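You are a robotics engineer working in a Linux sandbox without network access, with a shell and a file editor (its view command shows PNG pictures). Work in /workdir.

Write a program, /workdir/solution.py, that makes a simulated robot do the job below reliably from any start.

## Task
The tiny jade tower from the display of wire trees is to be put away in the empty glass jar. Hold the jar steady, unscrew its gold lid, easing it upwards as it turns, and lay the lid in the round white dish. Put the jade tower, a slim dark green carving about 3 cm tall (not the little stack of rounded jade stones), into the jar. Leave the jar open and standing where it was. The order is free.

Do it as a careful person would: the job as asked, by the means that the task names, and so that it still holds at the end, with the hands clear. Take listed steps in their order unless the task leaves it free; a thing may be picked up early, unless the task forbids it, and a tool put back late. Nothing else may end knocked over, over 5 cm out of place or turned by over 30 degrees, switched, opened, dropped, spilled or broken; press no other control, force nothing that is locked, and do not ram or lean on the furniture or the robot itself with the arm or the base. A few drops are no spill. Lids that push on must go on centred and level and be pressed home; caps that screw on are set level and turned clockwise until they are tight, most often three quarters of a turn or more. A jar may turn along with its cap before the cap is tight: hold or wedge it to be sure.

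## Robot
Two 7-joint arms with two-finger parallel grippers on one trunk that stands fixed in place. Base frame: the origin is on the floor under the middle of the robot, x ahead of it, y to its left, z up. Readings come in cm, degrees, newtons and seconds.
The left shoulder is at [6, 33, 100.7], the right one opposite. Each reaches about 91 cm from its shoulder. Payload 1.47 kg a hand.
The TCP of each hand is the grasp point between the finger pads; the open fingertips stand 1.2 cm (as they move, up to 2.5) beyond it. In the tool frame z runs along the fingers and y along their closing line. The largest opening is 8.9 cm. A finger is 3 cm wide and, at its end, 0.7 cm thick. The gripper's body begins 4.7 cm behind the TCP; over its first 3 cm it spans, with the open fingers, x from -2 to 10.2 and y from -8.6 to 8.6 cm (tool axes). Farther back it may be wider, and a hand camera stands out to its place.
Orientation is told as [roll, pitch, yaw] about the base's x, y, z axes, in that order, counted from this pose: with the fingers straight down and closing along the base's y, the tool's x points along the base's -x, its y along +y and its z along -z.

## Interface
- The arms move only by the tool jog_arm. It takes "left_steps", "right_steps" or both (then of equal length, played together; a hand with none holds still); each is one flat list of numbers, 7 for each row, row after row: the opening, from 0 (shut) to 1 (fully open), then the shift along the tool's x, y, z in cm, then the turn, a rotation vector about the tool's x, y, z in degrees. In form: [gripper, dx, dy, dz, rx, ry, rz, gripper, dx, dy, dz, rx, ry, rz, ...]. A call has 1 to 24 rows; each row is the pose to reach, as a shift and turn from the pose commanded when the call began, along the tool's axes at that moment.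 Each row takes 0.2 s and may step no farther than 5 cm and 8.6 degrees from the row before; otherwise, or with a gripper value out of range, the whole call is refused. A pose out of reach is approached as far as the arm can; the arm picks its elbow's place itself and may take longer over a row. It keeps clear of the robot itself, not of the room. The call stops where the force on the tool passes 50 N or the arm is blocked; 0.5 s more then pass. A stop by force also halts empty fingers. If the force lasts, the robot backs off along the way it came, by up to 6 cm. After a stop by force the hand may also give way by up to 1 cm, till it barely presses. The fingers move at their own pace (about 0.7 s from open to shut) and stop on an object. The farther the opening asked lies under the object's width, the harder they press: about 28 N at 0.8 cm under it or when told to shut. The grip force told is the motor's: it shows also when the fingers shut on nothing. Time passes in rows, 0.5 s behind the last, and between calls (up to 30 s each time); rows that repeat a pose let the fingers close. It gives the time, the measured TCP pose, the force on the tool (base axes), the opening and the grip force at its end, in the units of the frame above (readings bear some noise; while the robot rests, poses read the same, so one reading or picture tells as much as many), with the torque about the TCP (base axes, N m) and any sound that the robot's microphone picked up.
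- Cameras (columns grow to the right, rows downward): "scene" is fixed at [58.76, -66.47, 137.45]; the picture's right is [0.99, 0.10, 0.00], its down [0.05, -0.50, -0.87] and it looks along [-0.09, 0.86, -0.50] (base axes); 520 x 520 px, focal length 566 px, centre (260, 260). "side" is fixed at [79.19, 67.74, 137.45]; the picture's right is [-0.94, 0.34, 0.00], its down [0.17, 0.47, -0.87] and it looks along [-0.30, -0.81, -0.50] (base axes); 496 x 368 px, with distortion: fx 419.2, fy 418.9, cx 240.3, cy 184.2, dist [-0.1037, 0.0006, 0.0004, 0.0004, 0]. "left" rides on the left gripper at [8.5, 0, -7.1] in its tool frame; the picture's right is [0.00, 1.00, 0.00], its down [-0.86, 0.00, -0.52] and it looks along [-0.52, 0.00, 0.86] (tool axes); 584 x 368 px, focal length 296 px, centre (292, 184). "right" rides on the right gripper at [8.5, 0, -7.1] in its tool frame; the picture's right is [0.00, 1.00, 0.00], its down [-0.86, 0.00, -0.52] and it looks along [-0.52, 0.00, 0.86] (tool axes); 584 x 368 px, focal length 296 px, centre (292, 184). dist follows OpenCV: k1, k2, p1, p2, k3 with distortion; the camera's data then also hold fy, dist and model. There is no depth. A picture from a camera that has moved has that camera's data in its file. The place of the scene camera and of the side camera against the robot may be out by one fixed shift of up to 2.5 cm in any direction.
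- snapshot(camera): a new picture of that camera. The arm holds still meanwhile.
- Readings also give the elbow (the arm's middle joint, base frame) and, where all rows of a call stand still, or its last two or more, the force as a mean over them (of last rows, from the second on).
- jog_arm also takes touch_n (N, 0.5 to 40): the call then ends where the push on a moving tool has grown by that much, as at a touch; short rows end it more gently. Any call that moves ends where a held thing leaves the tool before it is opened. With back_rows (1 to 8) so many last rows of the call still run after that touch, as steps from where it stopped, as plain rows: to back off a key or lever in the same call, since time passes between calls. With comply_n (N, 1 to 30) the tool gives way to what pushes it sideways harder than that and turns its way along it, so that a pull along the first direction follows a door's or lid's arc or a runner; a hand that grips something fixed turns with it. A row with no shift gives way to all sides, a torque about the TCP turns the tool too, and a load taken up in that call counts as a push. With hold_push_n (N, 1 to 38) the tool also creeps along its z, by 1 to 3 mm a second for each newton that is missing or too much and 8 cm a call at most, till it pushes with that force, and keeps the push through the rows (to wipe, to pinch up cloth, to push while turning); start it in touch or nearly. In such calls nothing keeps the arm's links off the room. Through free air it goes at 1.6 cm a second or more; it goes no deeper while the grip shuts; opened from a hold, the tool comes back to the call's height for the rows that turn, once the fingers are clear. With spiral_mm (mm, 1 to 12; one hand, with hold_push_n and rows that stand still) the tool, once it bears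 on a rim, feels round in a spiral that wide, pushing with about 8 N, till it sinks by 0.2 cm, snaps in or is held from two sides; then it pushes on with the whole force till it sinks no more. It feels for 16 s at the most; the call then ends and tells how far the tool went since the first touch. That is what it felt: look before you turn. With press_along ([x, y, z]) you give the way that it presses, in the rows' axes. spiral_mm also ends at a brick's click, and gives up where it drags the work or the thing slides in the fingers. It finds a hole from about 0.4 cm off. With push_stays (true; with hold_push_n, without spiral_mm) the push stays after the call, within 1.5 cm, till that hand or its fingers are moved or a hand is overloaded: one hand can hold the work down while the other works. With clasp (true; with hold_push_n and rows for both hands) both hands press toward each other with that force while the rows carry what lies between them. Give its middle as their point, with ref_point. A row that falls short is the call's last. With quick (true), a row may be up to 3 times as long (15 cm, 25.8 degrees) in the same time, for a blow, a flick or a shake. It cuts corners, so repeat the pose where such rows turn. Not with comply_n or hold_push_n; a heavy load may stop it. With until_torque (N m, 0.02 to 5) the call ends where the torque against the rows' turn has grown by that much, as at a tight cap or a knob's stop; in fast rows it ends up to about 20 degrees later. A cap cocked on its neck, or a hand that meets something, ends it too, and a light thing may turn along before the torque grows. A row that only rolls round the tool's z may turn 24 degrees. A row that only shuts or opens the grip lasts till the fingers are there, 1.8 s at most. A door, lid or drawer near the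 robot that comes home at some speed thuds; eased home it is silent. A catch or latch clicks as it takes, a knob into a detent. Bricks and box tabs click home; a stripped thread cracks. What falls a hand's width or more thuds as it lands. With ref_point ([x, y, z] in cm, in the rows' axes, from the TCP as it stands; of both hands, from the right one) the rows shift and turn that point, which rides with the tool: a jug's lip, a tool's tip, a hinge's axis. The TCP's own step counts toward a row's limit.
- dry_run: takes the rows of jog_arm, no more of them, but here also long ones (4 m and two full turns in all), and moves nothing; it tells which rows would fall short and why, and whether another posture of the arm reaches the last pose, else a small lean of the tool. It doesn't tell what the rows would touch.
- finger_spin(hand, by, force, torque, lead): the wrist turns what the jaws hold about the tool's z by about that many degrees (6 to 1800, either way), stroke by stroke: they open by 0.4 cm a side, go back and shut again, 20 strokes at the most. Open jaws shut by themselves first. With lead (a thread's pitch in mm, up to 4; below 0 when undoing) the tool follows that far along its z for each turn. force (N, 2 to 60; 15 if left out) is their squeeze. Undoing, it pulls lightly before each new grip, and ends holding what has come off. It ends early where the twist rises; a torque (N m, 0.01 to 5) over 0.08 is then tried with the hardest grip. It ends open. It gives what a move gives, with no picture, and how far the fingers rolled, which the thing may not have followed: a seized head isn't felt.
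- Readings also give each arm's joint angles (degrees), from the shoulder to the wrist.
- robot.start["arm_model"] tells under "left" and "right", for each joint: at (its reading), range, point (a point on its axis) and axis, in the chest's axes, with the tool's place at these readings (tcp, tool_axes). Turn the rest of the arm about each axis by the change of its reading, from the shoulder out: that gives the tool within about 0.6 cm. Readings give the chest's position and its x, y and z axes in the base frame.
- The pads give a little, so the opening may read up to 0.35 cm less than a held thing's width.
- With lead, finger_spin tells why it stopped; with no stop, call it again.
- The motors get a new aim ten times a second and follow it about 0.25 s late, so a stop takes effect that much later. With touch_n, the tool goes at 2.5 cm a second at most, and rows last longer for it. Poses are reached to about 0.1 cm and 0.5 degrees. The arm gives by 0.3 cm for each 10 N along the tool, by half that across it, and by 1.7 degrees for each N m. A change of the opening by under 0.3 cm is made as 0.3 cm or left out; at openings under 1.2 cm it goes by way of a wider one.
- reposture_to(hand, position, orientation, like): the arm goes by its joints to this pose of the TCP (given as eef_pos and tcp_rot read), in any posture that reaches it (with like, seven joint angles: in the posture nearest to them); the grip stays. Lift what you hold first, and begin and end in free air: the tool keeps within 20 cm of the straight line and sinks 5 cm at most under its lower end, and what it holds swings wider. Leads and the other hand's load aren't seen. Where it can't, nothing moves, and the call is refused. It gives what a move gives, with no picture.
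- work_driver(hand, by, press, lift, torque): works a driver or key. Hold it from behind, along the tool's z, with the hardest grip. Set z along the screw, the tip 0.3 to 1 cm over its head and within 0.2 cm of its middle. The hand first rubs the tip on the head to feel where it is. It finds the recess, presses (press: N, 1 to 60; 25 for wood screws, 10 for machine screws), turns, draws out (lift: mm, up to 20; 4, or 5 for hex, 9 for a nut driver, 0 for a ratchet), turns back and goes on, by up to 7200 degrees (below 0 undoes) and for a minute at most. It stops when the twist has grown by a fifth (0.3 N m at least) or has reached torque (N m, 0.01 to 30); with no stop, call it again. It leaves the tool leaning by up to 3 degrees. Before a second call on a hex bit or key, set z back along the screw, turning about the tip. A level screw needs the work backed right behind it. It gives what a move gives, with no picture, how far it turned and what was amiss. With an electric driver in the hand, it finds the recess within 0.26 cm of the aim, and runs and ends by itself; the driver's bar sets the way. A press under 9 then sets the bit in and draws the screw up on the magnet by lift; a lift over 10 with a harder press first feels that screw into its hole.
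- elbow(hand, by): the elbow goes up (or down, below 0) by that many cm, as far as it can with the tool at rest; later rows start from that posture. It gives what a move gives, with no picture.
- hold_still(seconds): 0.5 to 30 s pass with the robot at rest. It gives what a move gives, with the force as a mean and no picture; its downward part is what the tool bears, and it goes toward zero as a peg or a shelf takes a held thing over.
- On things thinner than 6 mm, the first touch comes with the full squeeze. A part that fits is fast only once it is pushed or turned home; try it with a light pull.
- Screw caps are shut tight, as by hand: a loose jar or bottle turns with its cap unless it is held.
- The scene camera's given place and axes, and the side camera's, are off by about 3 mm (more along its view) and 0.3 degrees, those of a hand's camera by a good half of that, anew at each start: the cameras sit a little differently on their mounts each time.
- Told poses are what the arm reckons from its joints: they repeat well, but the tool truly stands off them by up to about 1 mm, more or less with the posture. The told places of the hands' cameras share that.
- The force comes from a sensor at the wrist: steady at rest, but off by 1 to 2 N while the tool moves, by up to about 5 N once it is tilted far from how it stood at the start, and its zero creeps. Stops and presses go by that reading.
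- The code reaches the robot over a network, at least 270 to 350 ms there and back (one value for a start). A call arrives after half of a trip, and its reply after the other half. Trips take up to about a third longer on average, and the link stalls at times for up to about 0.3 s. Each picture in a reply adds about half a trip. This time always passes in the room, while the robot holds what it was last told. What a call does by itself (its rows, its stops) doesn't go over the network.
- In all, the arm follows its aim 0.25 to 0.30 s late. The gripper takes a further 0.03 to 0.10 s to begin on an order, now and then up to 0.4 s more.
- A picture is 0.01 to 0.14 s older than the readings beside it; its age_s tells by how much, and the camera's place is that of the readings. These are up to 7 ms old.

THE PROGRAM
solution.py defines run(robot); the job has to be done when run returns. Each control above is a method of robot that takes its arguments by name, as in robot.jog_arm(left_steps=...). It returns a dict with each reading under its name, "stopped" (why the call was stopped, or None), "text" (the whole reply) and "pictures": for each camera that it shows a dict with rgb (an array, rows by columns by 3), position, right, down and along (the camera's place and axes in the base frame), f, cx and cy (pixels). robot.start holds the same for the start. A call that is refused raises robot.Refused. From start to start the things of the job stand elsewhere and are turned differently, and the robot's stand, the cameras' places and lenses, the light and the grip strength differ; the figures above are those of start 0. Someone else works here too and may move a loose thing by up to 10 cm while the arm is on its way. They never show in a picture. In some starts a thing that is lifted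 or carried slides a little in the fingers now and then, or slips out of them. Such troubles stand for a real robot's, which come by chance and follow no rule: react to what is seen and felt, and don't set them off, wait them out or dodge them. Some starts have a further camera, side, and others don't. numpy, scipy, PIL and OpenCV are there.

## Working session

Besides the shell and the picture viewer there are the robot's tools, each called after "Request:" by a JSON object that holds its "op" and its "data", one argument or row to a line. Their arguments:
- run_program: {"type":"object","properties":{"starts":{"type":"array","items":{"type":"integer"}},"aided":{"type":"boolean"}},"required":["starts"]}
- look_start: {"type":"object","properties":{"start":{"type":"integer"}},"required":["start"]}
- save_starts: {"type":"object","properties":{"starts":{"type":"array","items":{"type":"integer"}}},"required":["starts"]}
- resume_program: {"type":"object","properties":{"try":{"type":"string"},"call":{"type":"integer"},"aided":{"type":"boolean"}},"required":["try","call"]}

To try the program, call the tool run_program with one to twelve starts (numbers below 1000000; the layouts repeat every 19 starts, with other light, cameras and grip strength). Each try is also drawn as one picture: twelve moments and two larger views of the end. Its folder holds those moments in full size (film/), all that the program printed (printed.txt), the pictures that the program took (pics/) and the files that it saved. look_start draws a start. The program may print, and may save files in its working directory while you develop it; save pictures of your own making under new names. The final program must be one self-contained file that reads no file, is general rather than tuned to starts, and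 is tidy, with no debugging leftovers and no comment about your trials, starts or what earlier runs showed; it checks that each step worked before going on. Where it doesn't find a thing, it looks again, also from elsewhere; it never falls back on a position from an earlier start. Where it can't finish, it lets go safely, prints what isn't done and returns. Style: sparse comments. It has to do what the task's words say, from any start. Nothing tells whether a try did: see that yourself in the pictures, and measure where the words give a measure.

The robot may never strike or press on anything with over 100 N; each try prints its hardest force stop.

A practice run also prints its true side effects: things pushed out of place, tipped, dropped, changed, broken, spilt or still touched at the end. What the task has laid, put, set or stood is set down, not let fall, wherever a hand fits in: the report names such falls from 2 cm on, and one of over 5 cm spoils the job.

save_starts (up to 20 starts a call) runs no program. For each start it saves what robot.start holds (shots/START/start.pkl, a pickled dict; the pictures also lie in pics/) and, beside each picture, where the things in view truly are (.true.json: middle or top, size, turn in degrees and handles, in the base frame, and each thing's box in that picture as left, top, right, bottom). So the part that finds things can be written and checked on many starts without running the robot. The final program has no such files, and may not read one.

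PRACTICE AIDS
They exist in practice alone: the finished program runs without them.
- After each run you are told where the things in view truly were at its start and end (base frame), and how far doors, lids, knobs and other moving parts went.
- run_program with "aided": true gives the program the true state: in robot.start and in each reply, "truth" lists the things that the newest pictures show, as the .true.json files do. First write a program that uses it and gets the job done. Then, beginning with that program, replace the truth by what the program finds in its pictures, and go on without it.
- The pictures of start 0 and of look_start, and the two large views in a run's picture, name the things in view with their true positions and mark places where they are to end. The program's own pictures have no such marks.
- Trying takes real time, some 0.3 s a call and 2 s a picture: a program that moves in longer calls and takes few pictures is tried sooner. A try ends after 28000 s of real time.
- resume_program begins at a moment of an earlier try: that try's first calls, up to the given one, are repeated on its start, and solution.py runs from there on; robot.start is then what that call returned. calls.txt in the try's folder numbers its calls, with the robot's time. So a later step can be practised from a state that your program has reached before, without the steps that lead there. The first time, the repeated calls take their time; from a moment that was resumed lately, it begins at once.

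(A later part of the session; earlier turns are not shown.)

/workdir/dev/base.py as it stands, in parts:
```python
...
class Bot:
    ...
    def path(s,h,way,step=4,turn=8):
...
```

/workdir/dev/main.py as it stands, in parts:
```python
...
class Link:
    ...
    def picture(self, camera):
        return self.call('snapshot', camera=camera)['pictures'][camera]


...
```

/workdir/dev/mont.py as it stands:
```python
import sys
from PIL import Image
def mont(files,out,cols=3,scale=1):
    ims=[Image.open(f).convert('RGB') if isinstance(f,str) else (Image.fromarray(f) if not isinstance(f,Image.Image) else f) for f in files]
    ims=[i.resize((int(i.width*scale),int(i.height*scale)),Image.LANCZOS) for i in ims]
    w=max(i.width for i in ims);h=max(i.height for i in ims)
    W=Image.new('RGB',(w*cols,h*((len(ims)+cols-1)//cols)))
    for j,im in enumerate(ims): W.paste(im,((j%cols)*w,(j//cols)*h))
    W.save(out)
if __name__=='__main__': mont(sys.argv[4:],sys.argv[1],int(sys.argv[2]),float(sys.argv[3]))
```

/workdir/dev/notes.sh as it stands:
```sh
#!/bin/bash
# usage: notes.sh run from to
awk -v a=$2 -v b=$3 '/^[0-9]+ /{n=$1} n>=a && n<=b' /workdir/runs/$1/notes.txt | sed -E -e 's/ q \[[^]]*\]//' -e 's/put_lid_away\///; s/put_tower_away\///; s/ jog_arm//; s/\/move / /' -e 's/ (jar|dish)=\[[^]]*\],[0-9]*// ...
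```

Request:
{"op": "run_program", "data": {
  "starts": [0,3,6,9,12,16],
  "aided": true
}}

```text
start 0: the program ran to its end; ended at 601 s after 313 calls; force stops 0; side effects: none; picture: runs/012_start0/film.png
truly, at the start (base frame, cm): empty bead jar middle [61.3, -8.2, 82.6], turned 67.0 degrees; bead dish middle [61.8, 18.7, 80.6], turned -165.0 degrees; jade carving middle [77.0, -5.8, 85.4], turned -90.0 degrees; lid of the empty bead jar middle [61.3, -8.2, 86.9], turned 67.0 degrees
truly, at the end (base frame, cm): empty bead jar middle [61.1, -7.8, 82.6], turned 67.0 degrees; bead dish middle [61.8, 18.7, 80.6], turned -164.0 degrees; jade carving middle [67.6, -2.5, 78.6], turned -149.0 degrees; trailing bead plant middle [75.3, 55.3, 83.7], turned -90.0 degrees; flat copper tree middle [75.8, 43.9, 82.1], turned -90.0 degrees; white pitted pebble middle [76.8, -5.9, 82.2], turned -90.0 degrees; lacy copper tree middle [80.1, 66.1, 84.6], turned -90.0 degrees; coiled wire willow middle [79.7, -7.9, 90.3], turned -90.0 degrees; mixed chip tree middle [86.0, 53.3, 84.3], turned -90.0 degrees; little copper tree middle [76.1, 34.7, 82.0], turned -90.0 degrees; bead lavender pot middle [75.7, 2.3, 83.3], turned -90.0 degrees
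INJECT drop lid 0.12 [61.12 -5.18 91.81]
Problem: the left hand lost what it held.
INJECT drop tower 0.01 [68.6  -5.67 93.29]
Problem: the right hand lost what it held.
Problem: there is no clear way to the tower.
Problem: the tower could not be approached.
Problem: there is no clear way to the tower.
Problem: the tower could not be approached.
Problem: the tower could not be approached.
Not done: the tower is not in the jar.

start 3: the program ran to its end; ended at 218 s after 114 calls; force stops 0; side effects: none; picture: runs/012_start3/film.png
truly, at the start (base frame, cm): empty bead jar middle [53.1, 0.9, 82.6], turned -83.0 degrees; bead dish middle [67.4, 24.3, 80.6], turned -95.0 degrees; jade carving middle [82.0, -5.8, 85.4], turned -90.0 degrees; lid of the empty bead jar middle [53.1, 0.9, 86.9], turned -83.0 degrees
truly, at the end (base frame, cm): empty bead jar middle [53.2, 1.0, 82.6], turned -83.0 degrees; bead dish middle [67.3, 24.3, 80.6], turned -95.0 degrees; jade carving middle [52.2, 1.0, 79.0], turned -59.0 degrees; trailing bead plant middle [80.3, 55.3, 83.7], turned -90.0 degrees; flat copper tree middle [80.8, 43.9, 82.1], turned -90.0 degrees
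INJECT drop lid 0.61 [61.81 15.26 91.94]
Problem: the left hand lost what it held.
INJECT drop tower 0.29 [67.77 -3.97 93.83]
Problem: the right hand lost what it held.
Done: the lid is in the dish and the tower in the jar.

start 6: the program ran to its end; ended at 294 s after 135 calls; force stops 0; side effects: none; picture: runs/012_start6/film.png
truly, at the start (base frame, cm): empty bead jar middle [65.6, 2.4, 82.6], turned -34.0 degrees; bead dish middle [48.1, 25.6, 80.6], turned 40.0 degrees; jade carving middle [77.0, -5.8, 85.4], turned -90.0 degrees; lid of the empty bead jar middle [65.6, 2.4, 86.9], turned -34.0 degrees
truly, at the end (base frame, cm): empty bead jar middle [65.9, 2.3, 82.6], turned -35.0 degrees; bead dish middle [48.2, 25.7, 80.6], turned 40.0 degrees; jade carving middle [68.1, -2.2, 78.6], turned -158.0 degrees; trailing bead plant middle [75.3, 55.3, 83.7], turned -90.0 degrees; flat copper tree middle [75.8, 43.9, 82.1], turned -90.0 degrees; lid of the empty bead jar middle [48.3, 25.7, 79.4], turned -113.0 degrees; white pitted pebble middle [76.8, -5.9, 82.2], turned -90.0 degrees; coiled wire willow middle [79.7, -7.9, 90.3], turned -90.0 degrees; little copper tree middle [76.1, 34.6, 82.0], turned -90.0 degrees; bead lavender pot middle [75.7, 2.3, 83.3], turned -90.0 degrees
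INJECT drop lid 0.61 [54.95 16.77 91.96]
Problem: the left hand lost what it held.
INJECT drop tower 0.09 [68.57 -5.22 93.53]
Problem: the right hand lost what it held.
Problem: there is no clear way to the tower.
Problem: there is no clear way to the tower.
Problem: there is no clear way to the tower.
Problem: there is no clear way to the tower.
Problem: there is no clear way to the tower.
Not done: the tower is not in the jar.

start 9: the program ran to its end; ended at 339 s after 274 calls; force stops 0; side effects: none; picture: runs/012_start9/film.png
truly, at the start (base frame, cm): empty bead jar middle [58.3, 25.1, 82.6], turned -102.0 degrees; bead dish middle [49.3, 45.8, 80.6], turned -17.0 degrees; jade carving middle [77.0, -0.8, 85.4], turned -90.0 degrees; lid of the empty bead jar middle [58.3, 25.1, 86.9], turned -102.0 degrees
truly, at the end (base frame, cm): empty bead jar middle [58.4, 25.2, 82.6], turned -101.0 degrees; bead dish middle [49.3, 45.8, 80.6], turned -17.0 degrees; jade carving middle [59.1, 25.9, 79.0], turned -48.0 degrees; lid of the empty bead jar middle [50.8, 38.3, 78.7], turned 80.0 degrees; trailing bead plant middle [75.3, 60.3, 83.7], turned -90.0 degrees; flat copper tree middle [75.8, 48.9, 82.1], turned -90.0 degrees; little copper tree middle [76.1, 39.6, 82.0], turned -90.0 degrees; lacy copper tree middle [80.1, 71.1, 84.6], turned -90.0 degrees; white pitted pebble middle [76.8, -0.9, 82.2], turned -90.0 degrees; small bead plant middle [74.2, 31.4, 81.5], turned -90.0 degrees; coiled wire willow middle [79.7, -2.9, 90.3], turned -90.0 degrees
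INJECT drop lid 0.22 [56.41 29.51 91.9 ]
Problem: the left hand lost what it held.
Problem: the lid could not be approached.
Problem: the lid could not be approached.
Problem: the lid could not be approached.
Problem: the lid could not be approached.
Problem: the lid could not be approached.
INJECT drop tower 0.09 [67.86  1.47 93.52]
Problem: the right hand lost what it held.
Not done: the lid is not in the dish.

start 12: the program ran to its end; ended at 239 s after 116 calls; force stops 0; side effects: none; picture: runs/012_start12/film.png
truly, at the start (base frame, cm): empty bead jar middle [43.0, 2.5, 82.6], turned 168.0 degrees; bead dish middle [45.1, 48.0, 80.6], turned 21.0 degrees; jade carving middle [77.0, -5.8, 85.4], turned -90.0 degrees; lid of the empty bead jar middle [43.0, 2.5, 86.9], turned 168.0 degrees
truly, at the end (base frame, cm): empty bead jar middle [42.9, 2.8, 82.6], turned 171.0 degrees; bead dish middle [45.0, 47.9, 80.6], turned 21.0 degrees; jade carving middle [42.6, 2.1, 79.0], turned 130.0 degrees; lid of the empty bead jar middle [45.0, 48.0, 79.4], turned 87.0 degrees; trailing bead plant middle [75.3, 55.3, 83.7], turned -90.0 degrees; flat copper tree middle [75.8, 43.9, 82.1], turned -90.0 degrees; white pitted pebble middle [76.8, -5.9, 82.2], turned -90.0 degrees; lacy copper tree middle [80.1, 66.1, 84.6], turned -90.0 degrees; coiled wire willow middle [79.7, -7.9, 90.3], turned -90.0 degrees; mixed chip tree middle [86.0, 53.3, 84.3], turned -90.0 degrees; little copper tree middle [76.1, 34.6, 82.0], turned -90.0 degrees; bead lavender pot middle [75.7, 2.3, 83.3], turned -90.0 degrees
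INJECT drop lid 0.58 [44.1  28.68 91.92]
Problem: the left hand lost what it held.
INJECT drop tower 0.17 [64.16 -4.43 93.58]
Problem: the right hand lost what it held.
Done: the lid is in the dish and the tower in the jar.

start 16: the program ran to its end; ended at 366 s after 205 calls; force stops 0; side effects: none; picture: runs/012_start16/film.png
truly, at the start (base frame, cm): empty bead jar middle [54.5, 12.5, 82.6], turned -169.0 degrees; bead dish middle [61.2, 26.2, 80.6], turned -50.0 degrees; jade carving middle [82.0, -0.8, 85.4], turned -90.0 degrees; lid of the empty bead jar middle [54.5, 12.5, 86.9], turned -169.0 degrees
truly, at the end (base frame, cm): empty bead jar middle [54.5, 12.6, 82.6], turned -170.0 degrees; bead dish middle [61.2, 26.2, 80.6], turned -50.0 degrees; jade carving middle [55.4, 13.8, 79.0], turned 60.0 degrees; trailing bead plant middle [80.3, 60.3, 83.7], turned -90.0 degrees; flat copper tree middle [80.8, 48.9, 82.1], turned -90.0 degrees
INJECT drop lid 0.5 [57.82 19.14 91.96]
Problem: the left hand lost what it held.
Problem: the lid was not found.
Problem: the lid was not found.
Problem: the lid was not found.
Problem: the lid was not found.
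Problem: the lid was not found.
INJECT drop tower 0.9 [55.25 10.89 95.05]
Problem: the right hand lost what it held.
Not done: the lid is not in the dish.
```

```bash
cd /workdir && for s in 0 3 6 9 12 16; do echo "== $s"; dev/notes.sh 012_start$s 36 62 400 | grep -E "snapshot|match|area|STOP" | sed -E 's/ tower=\[[^]]*\],[0-9]*//; s/ F \[[^]]*\]//' | cut -c1-130 | awk '/match|area/{printf "%s", $0; next} {printf "\n%s", $0}' | sed -E 's/ +/ /g; s/t=[0-9.]* //; s/snapshot //' | head -11; echo; done
python3 - <<'E'
import sys,pickle; sys.path.insert(0,'/workdir/dev')
from mont import mont
ims=[]
for s in (0,3,6,9,12,16):
    L=pickle.load(open(f'/workdir/runs/012_start{s}/log.pkl','rb'))
    A=[p['rgb'] for tag,c,p,r in L if 'lid_in_dish' in tag][:1]+[p['rgb'] for tag,c,p,r in L if 'pick_lid' in tag and c=='left'][1:2]
    ims+=(A+A)[:2]
mont(ims,'/tmp/m.png',4,.8)
E
```

```text
== 0

45 put_lid_away left lid=[67.4, 5.8, 78.7],180 match: open jar 0.68 [61.47 -8.08 86. ]
47 lid_in_dish/overlook/approach/approach left lid=[67.4, 5.8, 78.7],180 match: dish 0.68 [61.85 18.55 83.1 ] match: lid 0.11 [64.45 15.75 80.2 ] area 0.00
48 pick_lid/search left lid=[67.4, 5.8, 78.7],180 match: lid 0.91 [67.65 5.45 79.5 ]
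50 pick_lid/approach/approach left lid=[67.4, 5.8, 78.7],180 match: lid 0.86 [67.25 5.55 79.5 ]
52 pick_lid/approach/approach left lid=[67.4, 5.8, 78.7],180 match: lid 0.86 [67.2 5.5 79.5]
54 pick_lid/take_flat l [67.27, 5.47, 79.95] [0.1, 0.0, -120.2] gap 6.89 STOP 8 the force on the tool change
59 lay_lid/approach/approach left lid=[61.9, 18.9, 90.0],180 match: dish 0.61 [61.9 18.5 83.1]
61 lay_lid/approach/approach left lid=[62.0, 18.8, 85.5],180 match: dish 0.51 [61.85 18.55 83.1 ]
62 lay_lid l [61.95, 18.53, 81.95] [-0.1, -0.2, -120.1] gap 5.11 STOP 21 the force on the tool change
== 3

45 put_lid_away left lid=[61.9, 16.1, 78.7],180 match: open jar 0.59 [53.2 0.98 86. ]
47 lid_in_dish/overlook/approach/approach left lid=[61.9, 16.1, 78.7],180 match: dish 0.68 [67.3 24.35 83.1 ] match: lid 0.13 [70. 21.7 80.2] area 0.00
48 pick_lid/search left lid=[61.9, 16.1, 78.7],180 match: lid 0.85 [61.8 16.05 79.5 ]
50 pick_lid/approach/approach left lid=[61.9, 16.1, 78.7],180 match: lid 0.88 [61.75 16.05 79.5 ]
52 pick_lid/approach/approach left lid=[61.9, 16.1, 78.7],180 match: lid 0.83 [61.6 16. 79.5]
54 pick_lid/take_flat l [61.69, 16.01, 79.95] [0.1, 0.0, -120.1] gap 6.87 STOP 9 the force on the tool change
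59 lay_lid/approach/approach left lid=[67.4, 24.6, 90.2],180 match: dish 0.64 [67.25 24.25 83.1 ]
61 lay_lid/approach/approach left lid=[67.3, 24.4, 85.6],180 match: dish 0.54 [67.25 24.25 83.1 ]
62 lay_lid l [67.28, 24.27, 81.96] [0.0, 0.0, -120.1] gap 5.19 STOP 20 the force on the tool change
== 6

45 put_lid_away left lid=[55.2, 16.1, 78.7],0 match: open jar 0.73 [66.04 2.61 86. ]
47 lid_in_dish/overlook/approach/approach left lid=[55.2, 16.1, 78.7],0 match: dish 0.67 [48.25 25.8 83.1 ] match: lid 0.14 [51. 28.3 80.2] area 0.00
48 pick_lid/search left lid=[55.2, 16.1, 78.7],0 match: lid 0.89 [55.4 16.25 79.5 ]
50 pick_lid/approach/approach left lid=[55.2, 16.1, 78.7],0 match: lid 0.90 [55.35 16.3 79.5 ]
52 pick_lid/approach/approach left lid=[55.2, 16.1, 78.7],0 match: lid 0.87 [55.4 16.3 79.5]
54 pick_lid/take_flat l [55.38, 16.28, 79.9] [0.2, -0.2, -44.8] gap 6.88 STOP 8 the force on the tool change
59 lay_lid/approach/approach left lid=[48.2, 25.8, 90.1],0 match: dish 0.56 [48.25 25.75 83.1 ]
61 lay_lid/approach/approach left lid=[48.2, 25.8, 85.6],0 match: dish 0.49 [48.25 25.8 83.1 ]
62 lay_lid l [48.31, 25.65, 81.91] [0.1, -0.2, -44.9] gap 5.24 STOP 21 the force on the tool change
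== 9

45 put_lid_away left lid=[50.8, 38.3, 78.7],180 match: open jar 0.55 [58.49 25.35 86. ]
47 lid_in_dish/overlook/approach/approach left lid=[50.8, 38.3, 78.7],180 match: dish 0.65 [49.35 46. 83.1 ] match: lid 0.17 [46.85 43.3 80.2 ] area 0.00
48 pick_lid/search left lid=[50.8, 38.3, 78.7],180 match: lid 0.48 [50.95 38.45 79.5 ]
49 pick_lid/search scene lid=[50.8, 38.3, 78.7],180
50 pick_lid/search side lid=[50.8, 38.3, 78.7],180 match: lid 0.86 [49.6 39.35 79.5 ] match: lid 0.49 [49.95 37.9 79.5 ]
52 pick_lid/approach/approach left lid=[50.8, 38.3, 78.7],180 match: lid 0.47 [51. 38.2 79.5]
54 pick_lid/approach/approach/search left lid=[50.8, 38.3, 78.7],180 match: lid 0.46 [50.95 38.2 79.5 ]
55 pick_lid/approach/approach/search scene lid=[50.8, 38.3, 78.7],180
56 pick_lid/approach/approach/search side lid=[50.8, 38.3, 78.7],180 match: lid 0.86 [49.6 39.35 79.5 ] match: lid 0.49 [49.95 37.95 79.5 ]
58 pick_lid/approach/approach left lid=[50.8, 38.3, 78.7],180 match: lid 0.46 [50.95 38.25 79.5 ]

== 12

45 put_lid_away left lid=[43.9, 28.9, 78.7],0 match: open jar 0.63 [42.82 2.96 86. ]
47 lid_in_dish/overlook/approach/approach left lid=[43.9, 28.9, 78.7],0 match: dish 0.64 [45.15 48. 83.1 ] match: lid 0.15 [45.75 47.45 80.2 ] area 0.00
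48 pick_lid/search left lid=[43.9, 28.9, 78.7],0 match: lid 0.84 [43.95 29.2 79.5 ]
50 pick_lid/approach/approach left lid=[43.9, 28.9, 78.7],0 match: lid 0.83 [43.85 29.05 79.5 ]
52 pick_lid/approach/approach left lid=[43.9, 28.9, 78.7],0 match: lid 0.79 [43.8 29.05 79.5 ]
54 pick_lid/take_flat l [43.77, 28.99, 79.92] [-0.2, -0.3, -60.1] gap 6.87 STOP 8 the force on the tool change
59 lay_lid/approach/approach left lid=[45.2, 47.8, 90.2],0 match: dish 0.64 [45.1 48. 83.1]
61 lay_lid/approach/approach left lid=[45.2, 47.8, 85.6],0 match: dish 0.49 [45.1 48. 83.1]
62 lay_lid l [45.11, 47.99, 81.88] [-0.2, -0.3, -60.1] gap 5.25 STOP 21 the force on the tool change
== 16

45 put_lid_away left lid=[59.5, 15.5, 80.6],90 match: open jar 0.53 [54.54 12.54 86. ]
47 lid_in_dish/overlook/approach/approach left lid=[59.5, 15.5, 80.6],90 match: dish 0.66 [61.2 26.2 83.1] match: lid 0.13 [58.4 28.7 80.2] area 0.00
48 pick_lid/search left lid=[59.5, 15.5, 80.6],90 match: lid 0.23 [64. 23.3 79.5]
49 pick_lid/search scene lid=[59.5, 15.5, 80.6],90
50 pick_lid/search side lid=[59.5, 15.5, 80.6],90 match: lid 0.12 [59.95 7.15 79.5 ] match: lid 0.38 [ 32.85 -12.05 79.5 ]
52 pick_lid/search left lid=[59.5, 15.5, 80.6],90 match: lid 0.24 [58.5 21.6 79.5]
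54 pick_lid/search left lid=[59.5, 15.5, 80.6],90 match: lid 0.26 [60.1 27.7 79.5]
56 pick_lid/search left lid=[59.5, 15.5, 80.6],90 match: lid 0.19 [54.5 12.5 79.5]
58 pick_lid/search left lid=[59.5, 15.5, 80.6],90 match: lid 0.35 [62.45 18.75 79.5 ]
60 pick_lid/search left lid=[59.5, 15.5, 80.6],90 match: lid 0.25 [57.65 23.4 79.5 ]
```

View /tmp/m.png

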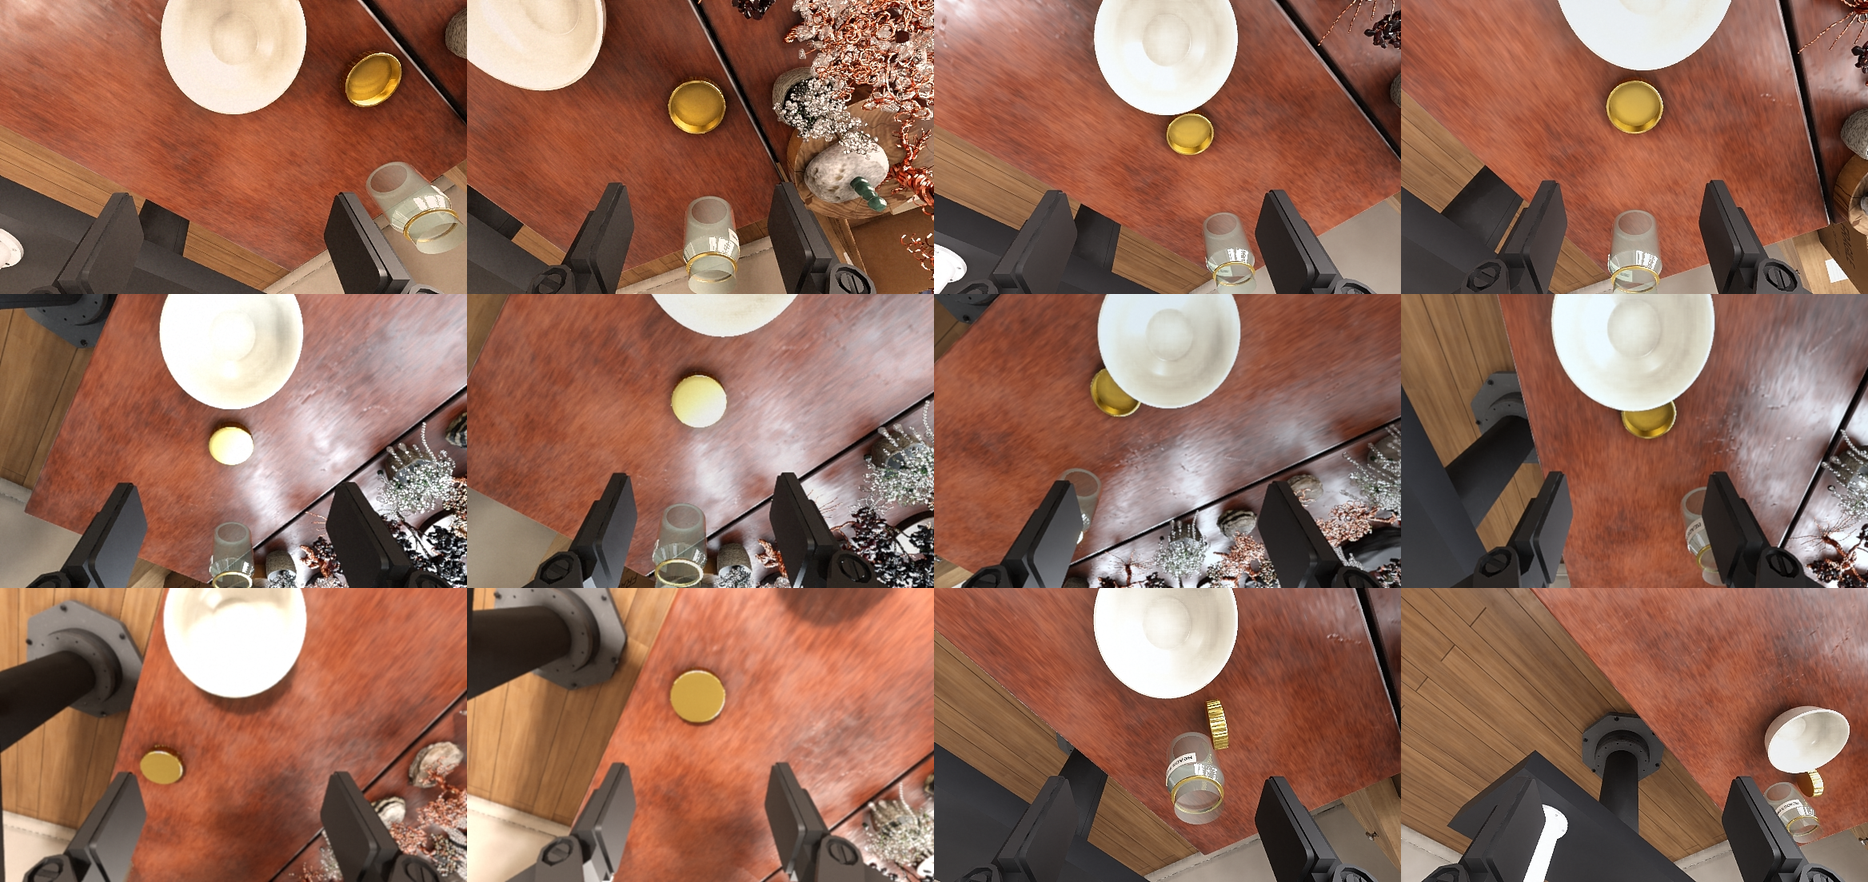

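```bash
cd /workdir; wc -l dev/main.py; sed -n 1,420p dev/main.py
```

```text
849 dev/main.py
"""Open the glass jar, lay its lid in the dish and put the jade tower into the jar.

Lengths are in cm and angles in degrees. A pose is a pair (position, rotation matrix).
"""
from itertools import product

import cv2
import numpy as np
from scipy.spatial.transform import Rotation

TABLE = 78.0
WORK_AREA = (32, -25), (78, 68)
JAR_RADIUS, JAR_RIM = 3.1, TABLE + 9.3
LID_WIDTH, LID_HEIGHT, LID_TOP = 5.25, 1.5, TABLE + 9.65
DISH_RADIUS, DISH_RIM = 5.55, TABLE + 5.1
TOWER_WIDTH, TOWER_LENGTH = 1.3, 3.2
# Keep-out cylinders round the tower's foot: its stone, the round of wood, crowns, trunks and a row of low plants.
DISPLAY = [((0, 0, 0), 3, 10), ((2.7, -2.1, -3.2), 7.7, 10), ((201, 0, 22), 200, 17), ((203.5, 0, 5), 200, 15),
           *(((-1, y, 5), 4.5, 15) for y in range(9, 70, 6))]
FULL_GAP = 8.89
UP = np.array([0., 0., 1.])
DOWNWARD = np.diag([-1., 1., -1.])
HOLD_POSTURE = [36, 10, -5, 130, 125, 55, -150]


class Failed(Exception):
    """A step did not work."""


class Slipped(Failed):
    """What was carried has left the fingers."""


# Geometry

def distance(a, b):
    return np.linalg.norm(np.subtract(a, b))


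def flat(heading):
    return np.array([np.cos(np.radians(heading)), np.sin(np.radians(heading)), 0])


def heading_of(v):
    return np.degrees(np.arctan2(v[1], v[0]))


def wrap(angle):
    return (angle + 180) % 360 - 180


def at_height(point, z):
    return np.array([point[0], point[1], z], float)


def lean(heading, tilt, roll=0):
    """Fingers leaning by tilt from straight down toward heading; the camera trails unless rolled."""
    return Rotation.from_euler('ZYZ', [heading, -tilt, roll], degrees=True).as_matrix() @ DOWNWARD


def turn_between(a, b):
    return Rotation.from_matrix(a.T @ b).as_rotvec(degrees=True)


def shifted(pose, shift):
    return pose[0] + shift, pose[1]


def fingertip(gap):
    """How far the fingertips stand beyond the TCP."""
    return np.sqrt(5.5 ** 2 - (gap / 2 - .9) ** 2) - 3


def hand_points(pose, gap):
    finger = [(x, side * (gap / 2 + out), fingertip(gap) - back)
              for x, side in product((-1.5, 0, 1.5), (-1, 1))
              for out, back in ((.7, 0), (1.2, 2), (2.2, 3.5), (3.4, 5), (4.6, 7))]
    body = [*product((-2.4, 3.8), (-5.2, -2, 2, 5.2), (-4.7, -8, -12)),
            *product((-5.6,), (-3, 0, 3), (-8.3, -12)), *product((-4, 4), (-4, 4), (-16, -22))]
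    camera = [(x, y, z) for x, z in ((6, -6.5), (9.5, -6.75), (10.8, -8.7)) for y in (-1.3, 1.3)]
    return pose[0] + np.array(finger + body + camera) @ pose[1].T


def clearance(points, cylinders):
    """Least distance from the points to upright cylinders given as (centre of the top, radius, height)."""
    least = np.inf
    for top, radius, height in cylinders:
        x, y, z = (points - top).T
        least = min(least, np.maximum.reduce([np.hypot(x, y) - radius, z, -height - z]).min())
    return least


# Pictures

def project(pic, points):
    d = np.asarray(points, float) - pic['position']
    z = np.maximum(d @ pic['along'], 1e-3)
    x, y = d @ pic['right'] / z, d @ pic['down'] / z
    if 'dist' in pic:
        k1, k2, p1, p2, k3 = pic['dist']
        r = np.minimum(x * x + y * y, 1.5)
        s = 1 + k1 * r + k2 * r * r + k3 * r ** 3
        x, y = (x * s + 2 * p1 * x * y + p2 * (r + 2 * x * x),
                y * s + p1 * (r + 2 * y * y) + 2 * p2 * x * y)
    return np.stack([pic['f'] * x + pic['cx'], pic.get('fy', pic['f']) * y + pic['cy']], -1) - .5


def ray(pic, pixel):
    x, y = (pixel + .5 - (pic['cx'], pic['cy'])) / pic['f']
    d = np.array([x, y, 1]) @ [pic['right'], pic['down'], pic['along']]
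    return d / np.linalg.norm(d)


def plane_view(pic, low, high, z, res):
    """The picture's log colours on a level grid: grid points, colours and which are in view."""
    xs, ys = (np.arange(low[i], high[i] + res / 2, res) for i in (0, 1))
    grid = np.stack([*np.meshgrid(xs, ys), np.full((len(ys), len(xs)), z)], -1)
    blur = max(.6, .4 * res * pic['f'] / distance(grid.mean((0, 1)), pic['position']))
    u, v = np.moveaxis(np.clip(project(pic, grid), -9, 9999).astype(np.float32), -1, 0)
    height, width = pic['rgb'].shape[:2]
    seen = (u >= 0) & (u <= width - 1) & (v >= 0) & (v <= height - 1)
    return grid, cv2.remap(log_colours(pic, blur), u, v, cv2.INTER_LINEAR, borderMode=cv2.BORDER_REPLICATE), seen


def log_colours(pic, blur):
    return cv2.GaussianBlur(np.log(pic['rgb'].astype(np.float32) + 20), (0, 0), blur)


def spread(layer, kernel):
    return cv2.filter2D(np.float32(layer), -1, np.float32(kernel), borderType=cv2.BORDER_CONSTANT)


def is_yellow(img, least=.07):
    r, g, b = np.moveaxis(img, -1, 0)
    return (g - .62 * r - .38 * b > least) & (r > g - .03) & (g > 4.2)


def is_gold(img):
    """Yellow, or burnt out by glare."""
    return is_yellow(img, .03) | (img[..., :2].min(-1) > 5.45)


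def is_white(img):
    r, g, b = np.moveaxis(img, -1, 0)
    return (b - r > -.35) & (g - r > -.15) & (g > 4.7)


def greenness(img):
    r, g, b = np.moveaxis(img, -1, 0)
    return np.minimum.reduce([g - (r + b) / 2, g - r + .05, g - b + .03]) * (g < 5.3)


def coloured_area(pic, centre, radius, colour):
    """Area in cm2 that shows the colour within a level circle."""
    res = .08
    grid, img, seen = plane_view(pic, centre - radius, centre + radius, centre[2], res)
    return (colour(img) & seen & (np.linalg.norm(grid - centre, axis=-1) < radius)).sum() * res ** 2


class Round:
    """A thing known by level circular edges at one height and the colour of a band between two radii."""

    def __init__(self, name, z, radii, band, colour, hollow=False):
        self.name, self.z, self.radii, self.band, self.colour, self.hollow = name, z, radii, band, colour, hollow
        self.at = None

    def best_in(self, pic, low, high, res):
        pad = int((max(self.radii) + .6) / res)
        grid, img, seen = plane_view(pic, np.subtract(low, pad * res), np.add(high, pad * res), self.z, res)
        smooth = cv2.GaussianBlur(img, (0, 0), .8)
        gx, gy = (cv2.Sobel(smooth, -1, *order) / (8 * res) for order in ((1, 0), (0, 1)))
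        weight = seen / ((gx * gx + gy * gy).sum(-1) + .16)
        u, v = np.meshgrid(*[res * np.arange(-pad, pad + 1)] * 2)
        r, angle = np.hypot(u, v), 2 * np.arctan2(v, u)
        ring = sum(np.exp(-.5 * ((r - radius) / max(.7 * res, .06)) ** 2) for radius in self.radii)
        ring /= ring.sum()
        # Share of the circle along which the picture has an edge that runs with it.
        edge = (spread((gx * gx - gy * gy).sum(-1) * weight, ring * np.cos(angle))
                + spread(2 * (gx * gy).sum(-1) * weight, ring * np.sin(angle)))
        band = (r >= self.band[0]) & (r <= self.band[1])
        share = spread(self.colour(img) & seen, band / band.sum())
        if self.hollow:
            core = r < .7 * self.band[0]
            share -= spread(is_yellow(img), core / core.sum())
        score = (edge * np.clip(share / .6, 0, 1))[pad:-pad, pad:-pad]
        best = np.unravel_index(score.argmax(), score.shape)
        return score[best], grid[pad:-pad, pad:-pad][best]

    def match(self, pic, span=None):
        area = WORK_AREA if span is None else (self.at - span, self.at + span)
        score, centre = self.best_in(pic, *area, .15)
        return score, self.best_in(pic, centre - .3, centre + .3, .05)[1]

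    def find(self, pics):
        score, centre = max((self.match(pic) for pic in pics), key=lambda m: m[0])
        if score > .5:
            self.at = centre
        return score > .5

    def sight(self, pic, span=13):
        """Look near the last place; a partly hidden thing counts only if it hasn't moved."""
        score, centre = self.match(pic, span)
        if score > .5:
            self.at = centre
        return score > .5 or (score > .33 and distance(centre, self.at) < .8)


def green_blobs(pic):
    """Centre and covariance, in pixels, of each green patch."""
    layer = greenness(log_colours(pic, .8))
    mask = cv2.morphologyEx(np.uint8(layer > .06), cv2.MORPH_CLOSE, np.ones((3, 3)))
    _, labels, stats, _ = cv2.connectedComponentsWithStats(mask)
    patches = (np.nonzero(labels == i) for i in np.flatnonzero(stats[1:, cv2.CC_STAT_AREA] >= 15) + 1)
    return [(np.array([u.mean(), v.mean()]), np.cov(u, v))
            for v, u in patches if np.percentile(layer[v, u], 80) > .085]


def matrix_root(m):
    values, vectors = np.linalg.eigh(m)
    return vectors * np.sqrt(np.maximum(values, 0))[..., None, :] @ np.swapaxes(vectors, -1, -2)


class Tower:
    """The green thing whose outline in two views fits a rod of the tower's size."""

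    name = 'tower'
    AXES = np.array([UP] + [flat(a) * np.cos(e) + UP * np.sin(e)
                            for e in np.radians(range(0, 90, 15)) for a in range(0, 360, 5)])
    SPREADS = .3 ** 2 * np.eye(3) + (.92 ** 2 - .3 ** 2) * AXES[:, :, None] * AXES[:, None]

    def __init__(self):
        self.at = self.axis = None

    def fit(self, pics, blobs):
        rays = [ray(pic, pixel) for pic, (pixel, _) in zip(pics, blobs)]
        if rays[0] @ rays[1] > np.cos(np.radians(10)):
            return None
        across = [np.eye(3) - np.outer(d, d) for d in rays]
        centre = np.linalg.solve(sum(across), sum(m @ pic['position'] for m, pic in zip(across, pics)))
        miss = np.linalg.norm(across[0] @ (centre - pics[0]['position']))
        if miss > .5 or not TABLE - .5 < centre[2] < TABLE + 16:
            return None
        squares = 0
        for pic, (_, cov) in zip(pics, blobs):
            slope = (project(pic, centre + .01 * np.eye(3)) - project(pic, centre)).T / .01
            scale = pic['f'] / distance(centre, pic['position'])
            gaps = matrix_root(slope @ self.SPREADS @ slope.T) - matrix_root(cov)
            squares = squares + (gaps ** 2).sum((1, 2)) / scale ** 2 / 2
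        return np.sqrt(squares.min()), centre, self.AXES[squares.argmin()]

    def find(self, pics):
        """Pair the last picture with each of the others."""
        fits = (self.fit((pics[-1], other), blobs) for other in pics[:-1]
                for blobs in product(green_blobs(pics[-1]), green_blobs(other)))
        good = [fit for fit in fits if fit and fit[0] < .2]
        if good:
            _, self.at, self.axis = min(good, key=lambda fit: fit[0])
        return bool(good)

    def sight(self, pic):
        scale = pic['f'] / distance(self.at, pic['position'])
        return any(distance(pixel, project(pic, self.at)) < .7 * scale for pixel, _ in green_blobs(pic))


# Arms

class Link:
    """Calls to the robot, and its latest readings."""

    def __init__(self, robot):
        self.robot, self.readings = robot, robot.start

    def call(self, control, **arguments):
        try:
            reply = getattr(self.robot, control)(**arguments)
        except self.robot.Refused as error:
            raise Failed(f'{control} was refused: {error}') from error
        if 'left_eef_pos' in reply:
            self.readings = reply
        return reply

    def picture(self, camera):
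        return self.call('snapshot', camera=camera)['pictures'][camera]


class Hand:
    def __init__(self, link, name, rest):
        self.link, self.name, self.rest = link, name, rest
        start = link.robot.start
        model, chest, origin = start['arm_model'][name], np.array(start['chest axes']), start['chest position']
        self.zero, self.limits = np.array(model['at']), np.array(model['range']).T
        self.pivots = np.array(model['point']) @ chest + origin
        self.axes = np.array(model['axis']) @ chest
        self.axes /= np.linalg.norm(self.axes, axis=1, keepdims=True)
        self.tool = np.array(model['tcp']) @ chest + origin, (np.array(model['tool_axes']) @ chest).T
        self.shoulder = self.pivots[1]
        self.opening = FULL_GAP
        self.load = self.view = None

    def read(self, key):
        return self.link.readings[f'{self.name}_{key}']

    @property
    def pose(self):
        rotation = Rotation.from_euler('xyz', self.read('tcp_rot'), degrees=True).as_matrix()
        return np.array(self.read('eef_pos')), rotation @ DOWNWARD

    @property
    def gap(self):
        return self.read('finger_gap')

    def bearing(self, point):
        return heading_of(point - self.shoulder)

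    def look(self):
        self.view = self.link.picture(self.name)
        return self.view

    def forward(self, joints):
        turns = Rotation.from_rotvec(self.axes * (joints - self.zero)[:, None], degrees=True).as_matrix()
        rotation, shift, pivots, axes = np.eye(3), np.zeros(3), [], []
        for pivot, axis, turn in zip(self.pivots, self.axes, turns):
            pivots.append(rotation @ pivot + shift)
            axes.append(rotation @ axis)
            shift = rotation @ (pivot - turn @ pivot) + shift
            rotation = rotation @ turn
        return rotation @ self.tool[0] + shift, rotation @ self.tool[1], np.array(pivots), np.array(axes)

    def solve(self, pose, posture=None):
        """Joint angles for the pose near the posture (elbow up if none is given), or None."""
        if posture is None:
            side = 1 if self.name == 'right' else -1
            bearing, heading = self.bearing(pose[0]), heading_of(-pose[1][:, 0])
            posture = [side * bearing, 0, 0, 100, 0, 80, wrap(side * (bearing - heading) - 180)]
        joints = np.array(posture, float)
        for step in range(50):
            position, rotation, pivots, axes = self.forward(joints)
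            error = np.r_[pose[0] - position, 20 * Rotation.from_matrix(pose[1] @ rotation.T).as_rotvec()]
            jacobian = np.c_[np.cross(axes, position - pivots), 20 * axes].T
            inverse = jacobian.T @ np.linalg.inv(jacobian @ jacobian.T + .5 * np.eye(6))
            change = np.degrees(inverse @ error)
            if step < 35:
                change += .2 * (np.eye(7) - inverse @ jacobian) @ (posture - joints)
            joints = np.clip(joints + change / max(1, abs(change).max() / 15), self.limits[0] + 6, self.limits[1] - 6)
        return joints if np.linalg.norm(error) < .2 else None

    def jog(self, rows, touch=None):
        """Play rows of shift and turn; True if a touch ended them."""
        steps = [float(x) for row in rows for x in (self.opening / FULL_GAP, *row)]
        guard = {'touch_n': touch} if touch else {}
        stopped = self.link.call('jog_arm', **{f'{self.name}_steps': steps}, **guard)['stopped']
        if self.load is not None and (self.gap < self.opening + .35 or 'left the tool' in (stopped or '')):
            self.load = None
            raise Slipped(f'the {self.name} hand lost what it held')
        if stopped and not touch:
            raise Failed(f'the {self.name} arm was stopped: {stopped}')
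        return bool(stopped)

    def move(self, *poses, step=4., touch=None):
        """Go through the poses along straight lines; True if a touch ended the move."""
        path = [self.pose]
        for position, rotation in poses:
            start, turn = path[-1], turn_between(path[-1][1], rotation)
            count = int(max(distance(position, start[0]) / step, np.linalg.norm(turn) / 7.5)) + 1
            path += [(start[0] + (position - start[0]) * s,
                      start[1] @ Rotation.from_rotvec(turn * s, degrees=True).as_matrix())
                     for s in np.arange(1, count + 1) / count]
        for first in range(1, len(path), 24):
            part = path[first:first + 24]
            position, rotation = self.pose
            if self.jog([(*(p - position) @ rotation, *turn_between(rotation, r)) for p, r in part], touch):
                return True
            position, rotation = self.pose
            if distance(position, part[-1][0]) > .8 or np.linalg.norm(turn_between(rotation, part[-1][1])) > 4:
                raise Failed(f'the {self.name} arm fell short of its aim')
        return False

    def rise(self, z):
        position, rotation = self.pose
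        if position[2] < z:
            self.move((at_height(position, z), rotation))

    def travel(self, pose, posture=None):
        """Cross free air, turning the wrist the way its range allows, and that away from the display."""
        goal, joints = self.solve(pose, posture), np.array(self.read('joint angles'))
        if goal is None:
            raise Failed(f'the {self.name} arm cannot reach its aim')
        here, via = self.pose[0], []
        if abs(goal[6] - joints[6]) > 110:
            for s in np.linspace(0, 1, 5):
                position = here + (pose[0] - here) * s
                position = at_height((min(position[0], 56), position[1]), max(position[2], TABLE + 19))
                out = position - self.shoulder
                position -= flat(heading_of(out)) * max(0, np.hypot(*out[:2]) - 58)
                via.append((position, self.forward(joints + (goal - joints) * s)[1]))
        self.move(*via, pose)

    def swing(self, pose, posture=None):
        joints = self.solve(pose, posture)
        angles = Rotation.from_matrix(pose[1] @ DOWNWARD).as_euler('xyz', degrees=True)
        self.link.call('reposture_to', hand=self.name, position=pose[0].tolist(),
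                       orientation=angles.tolist(), like=joints.tolist())
        if distance(self.pose[0], pose[0]) > 2:
            raise Failed(f'the {self.name} arm did not change its posture')

    def set_fingers(self, opening):
        self.opening = min(opening, FULL_GAP)
        self.jog([(0,) * 6] * 2)

    def grasp(self, width):
        self.set_fingers(max(0, width - 1.7))
        if abs(self.gap - width) > .6:
            raise Failed(f'the {self.name} hand closed to {self.gap:.1f} cm, not {width:.1f} cm')

    def carry(self, centre):
        """Note where the middle of the grasped thing lies in the tool frame."""
        position, rotation = self.pose
        self.load = (centre - position) @ rotation * (1, 0, 1)

    def release(self, by):
```

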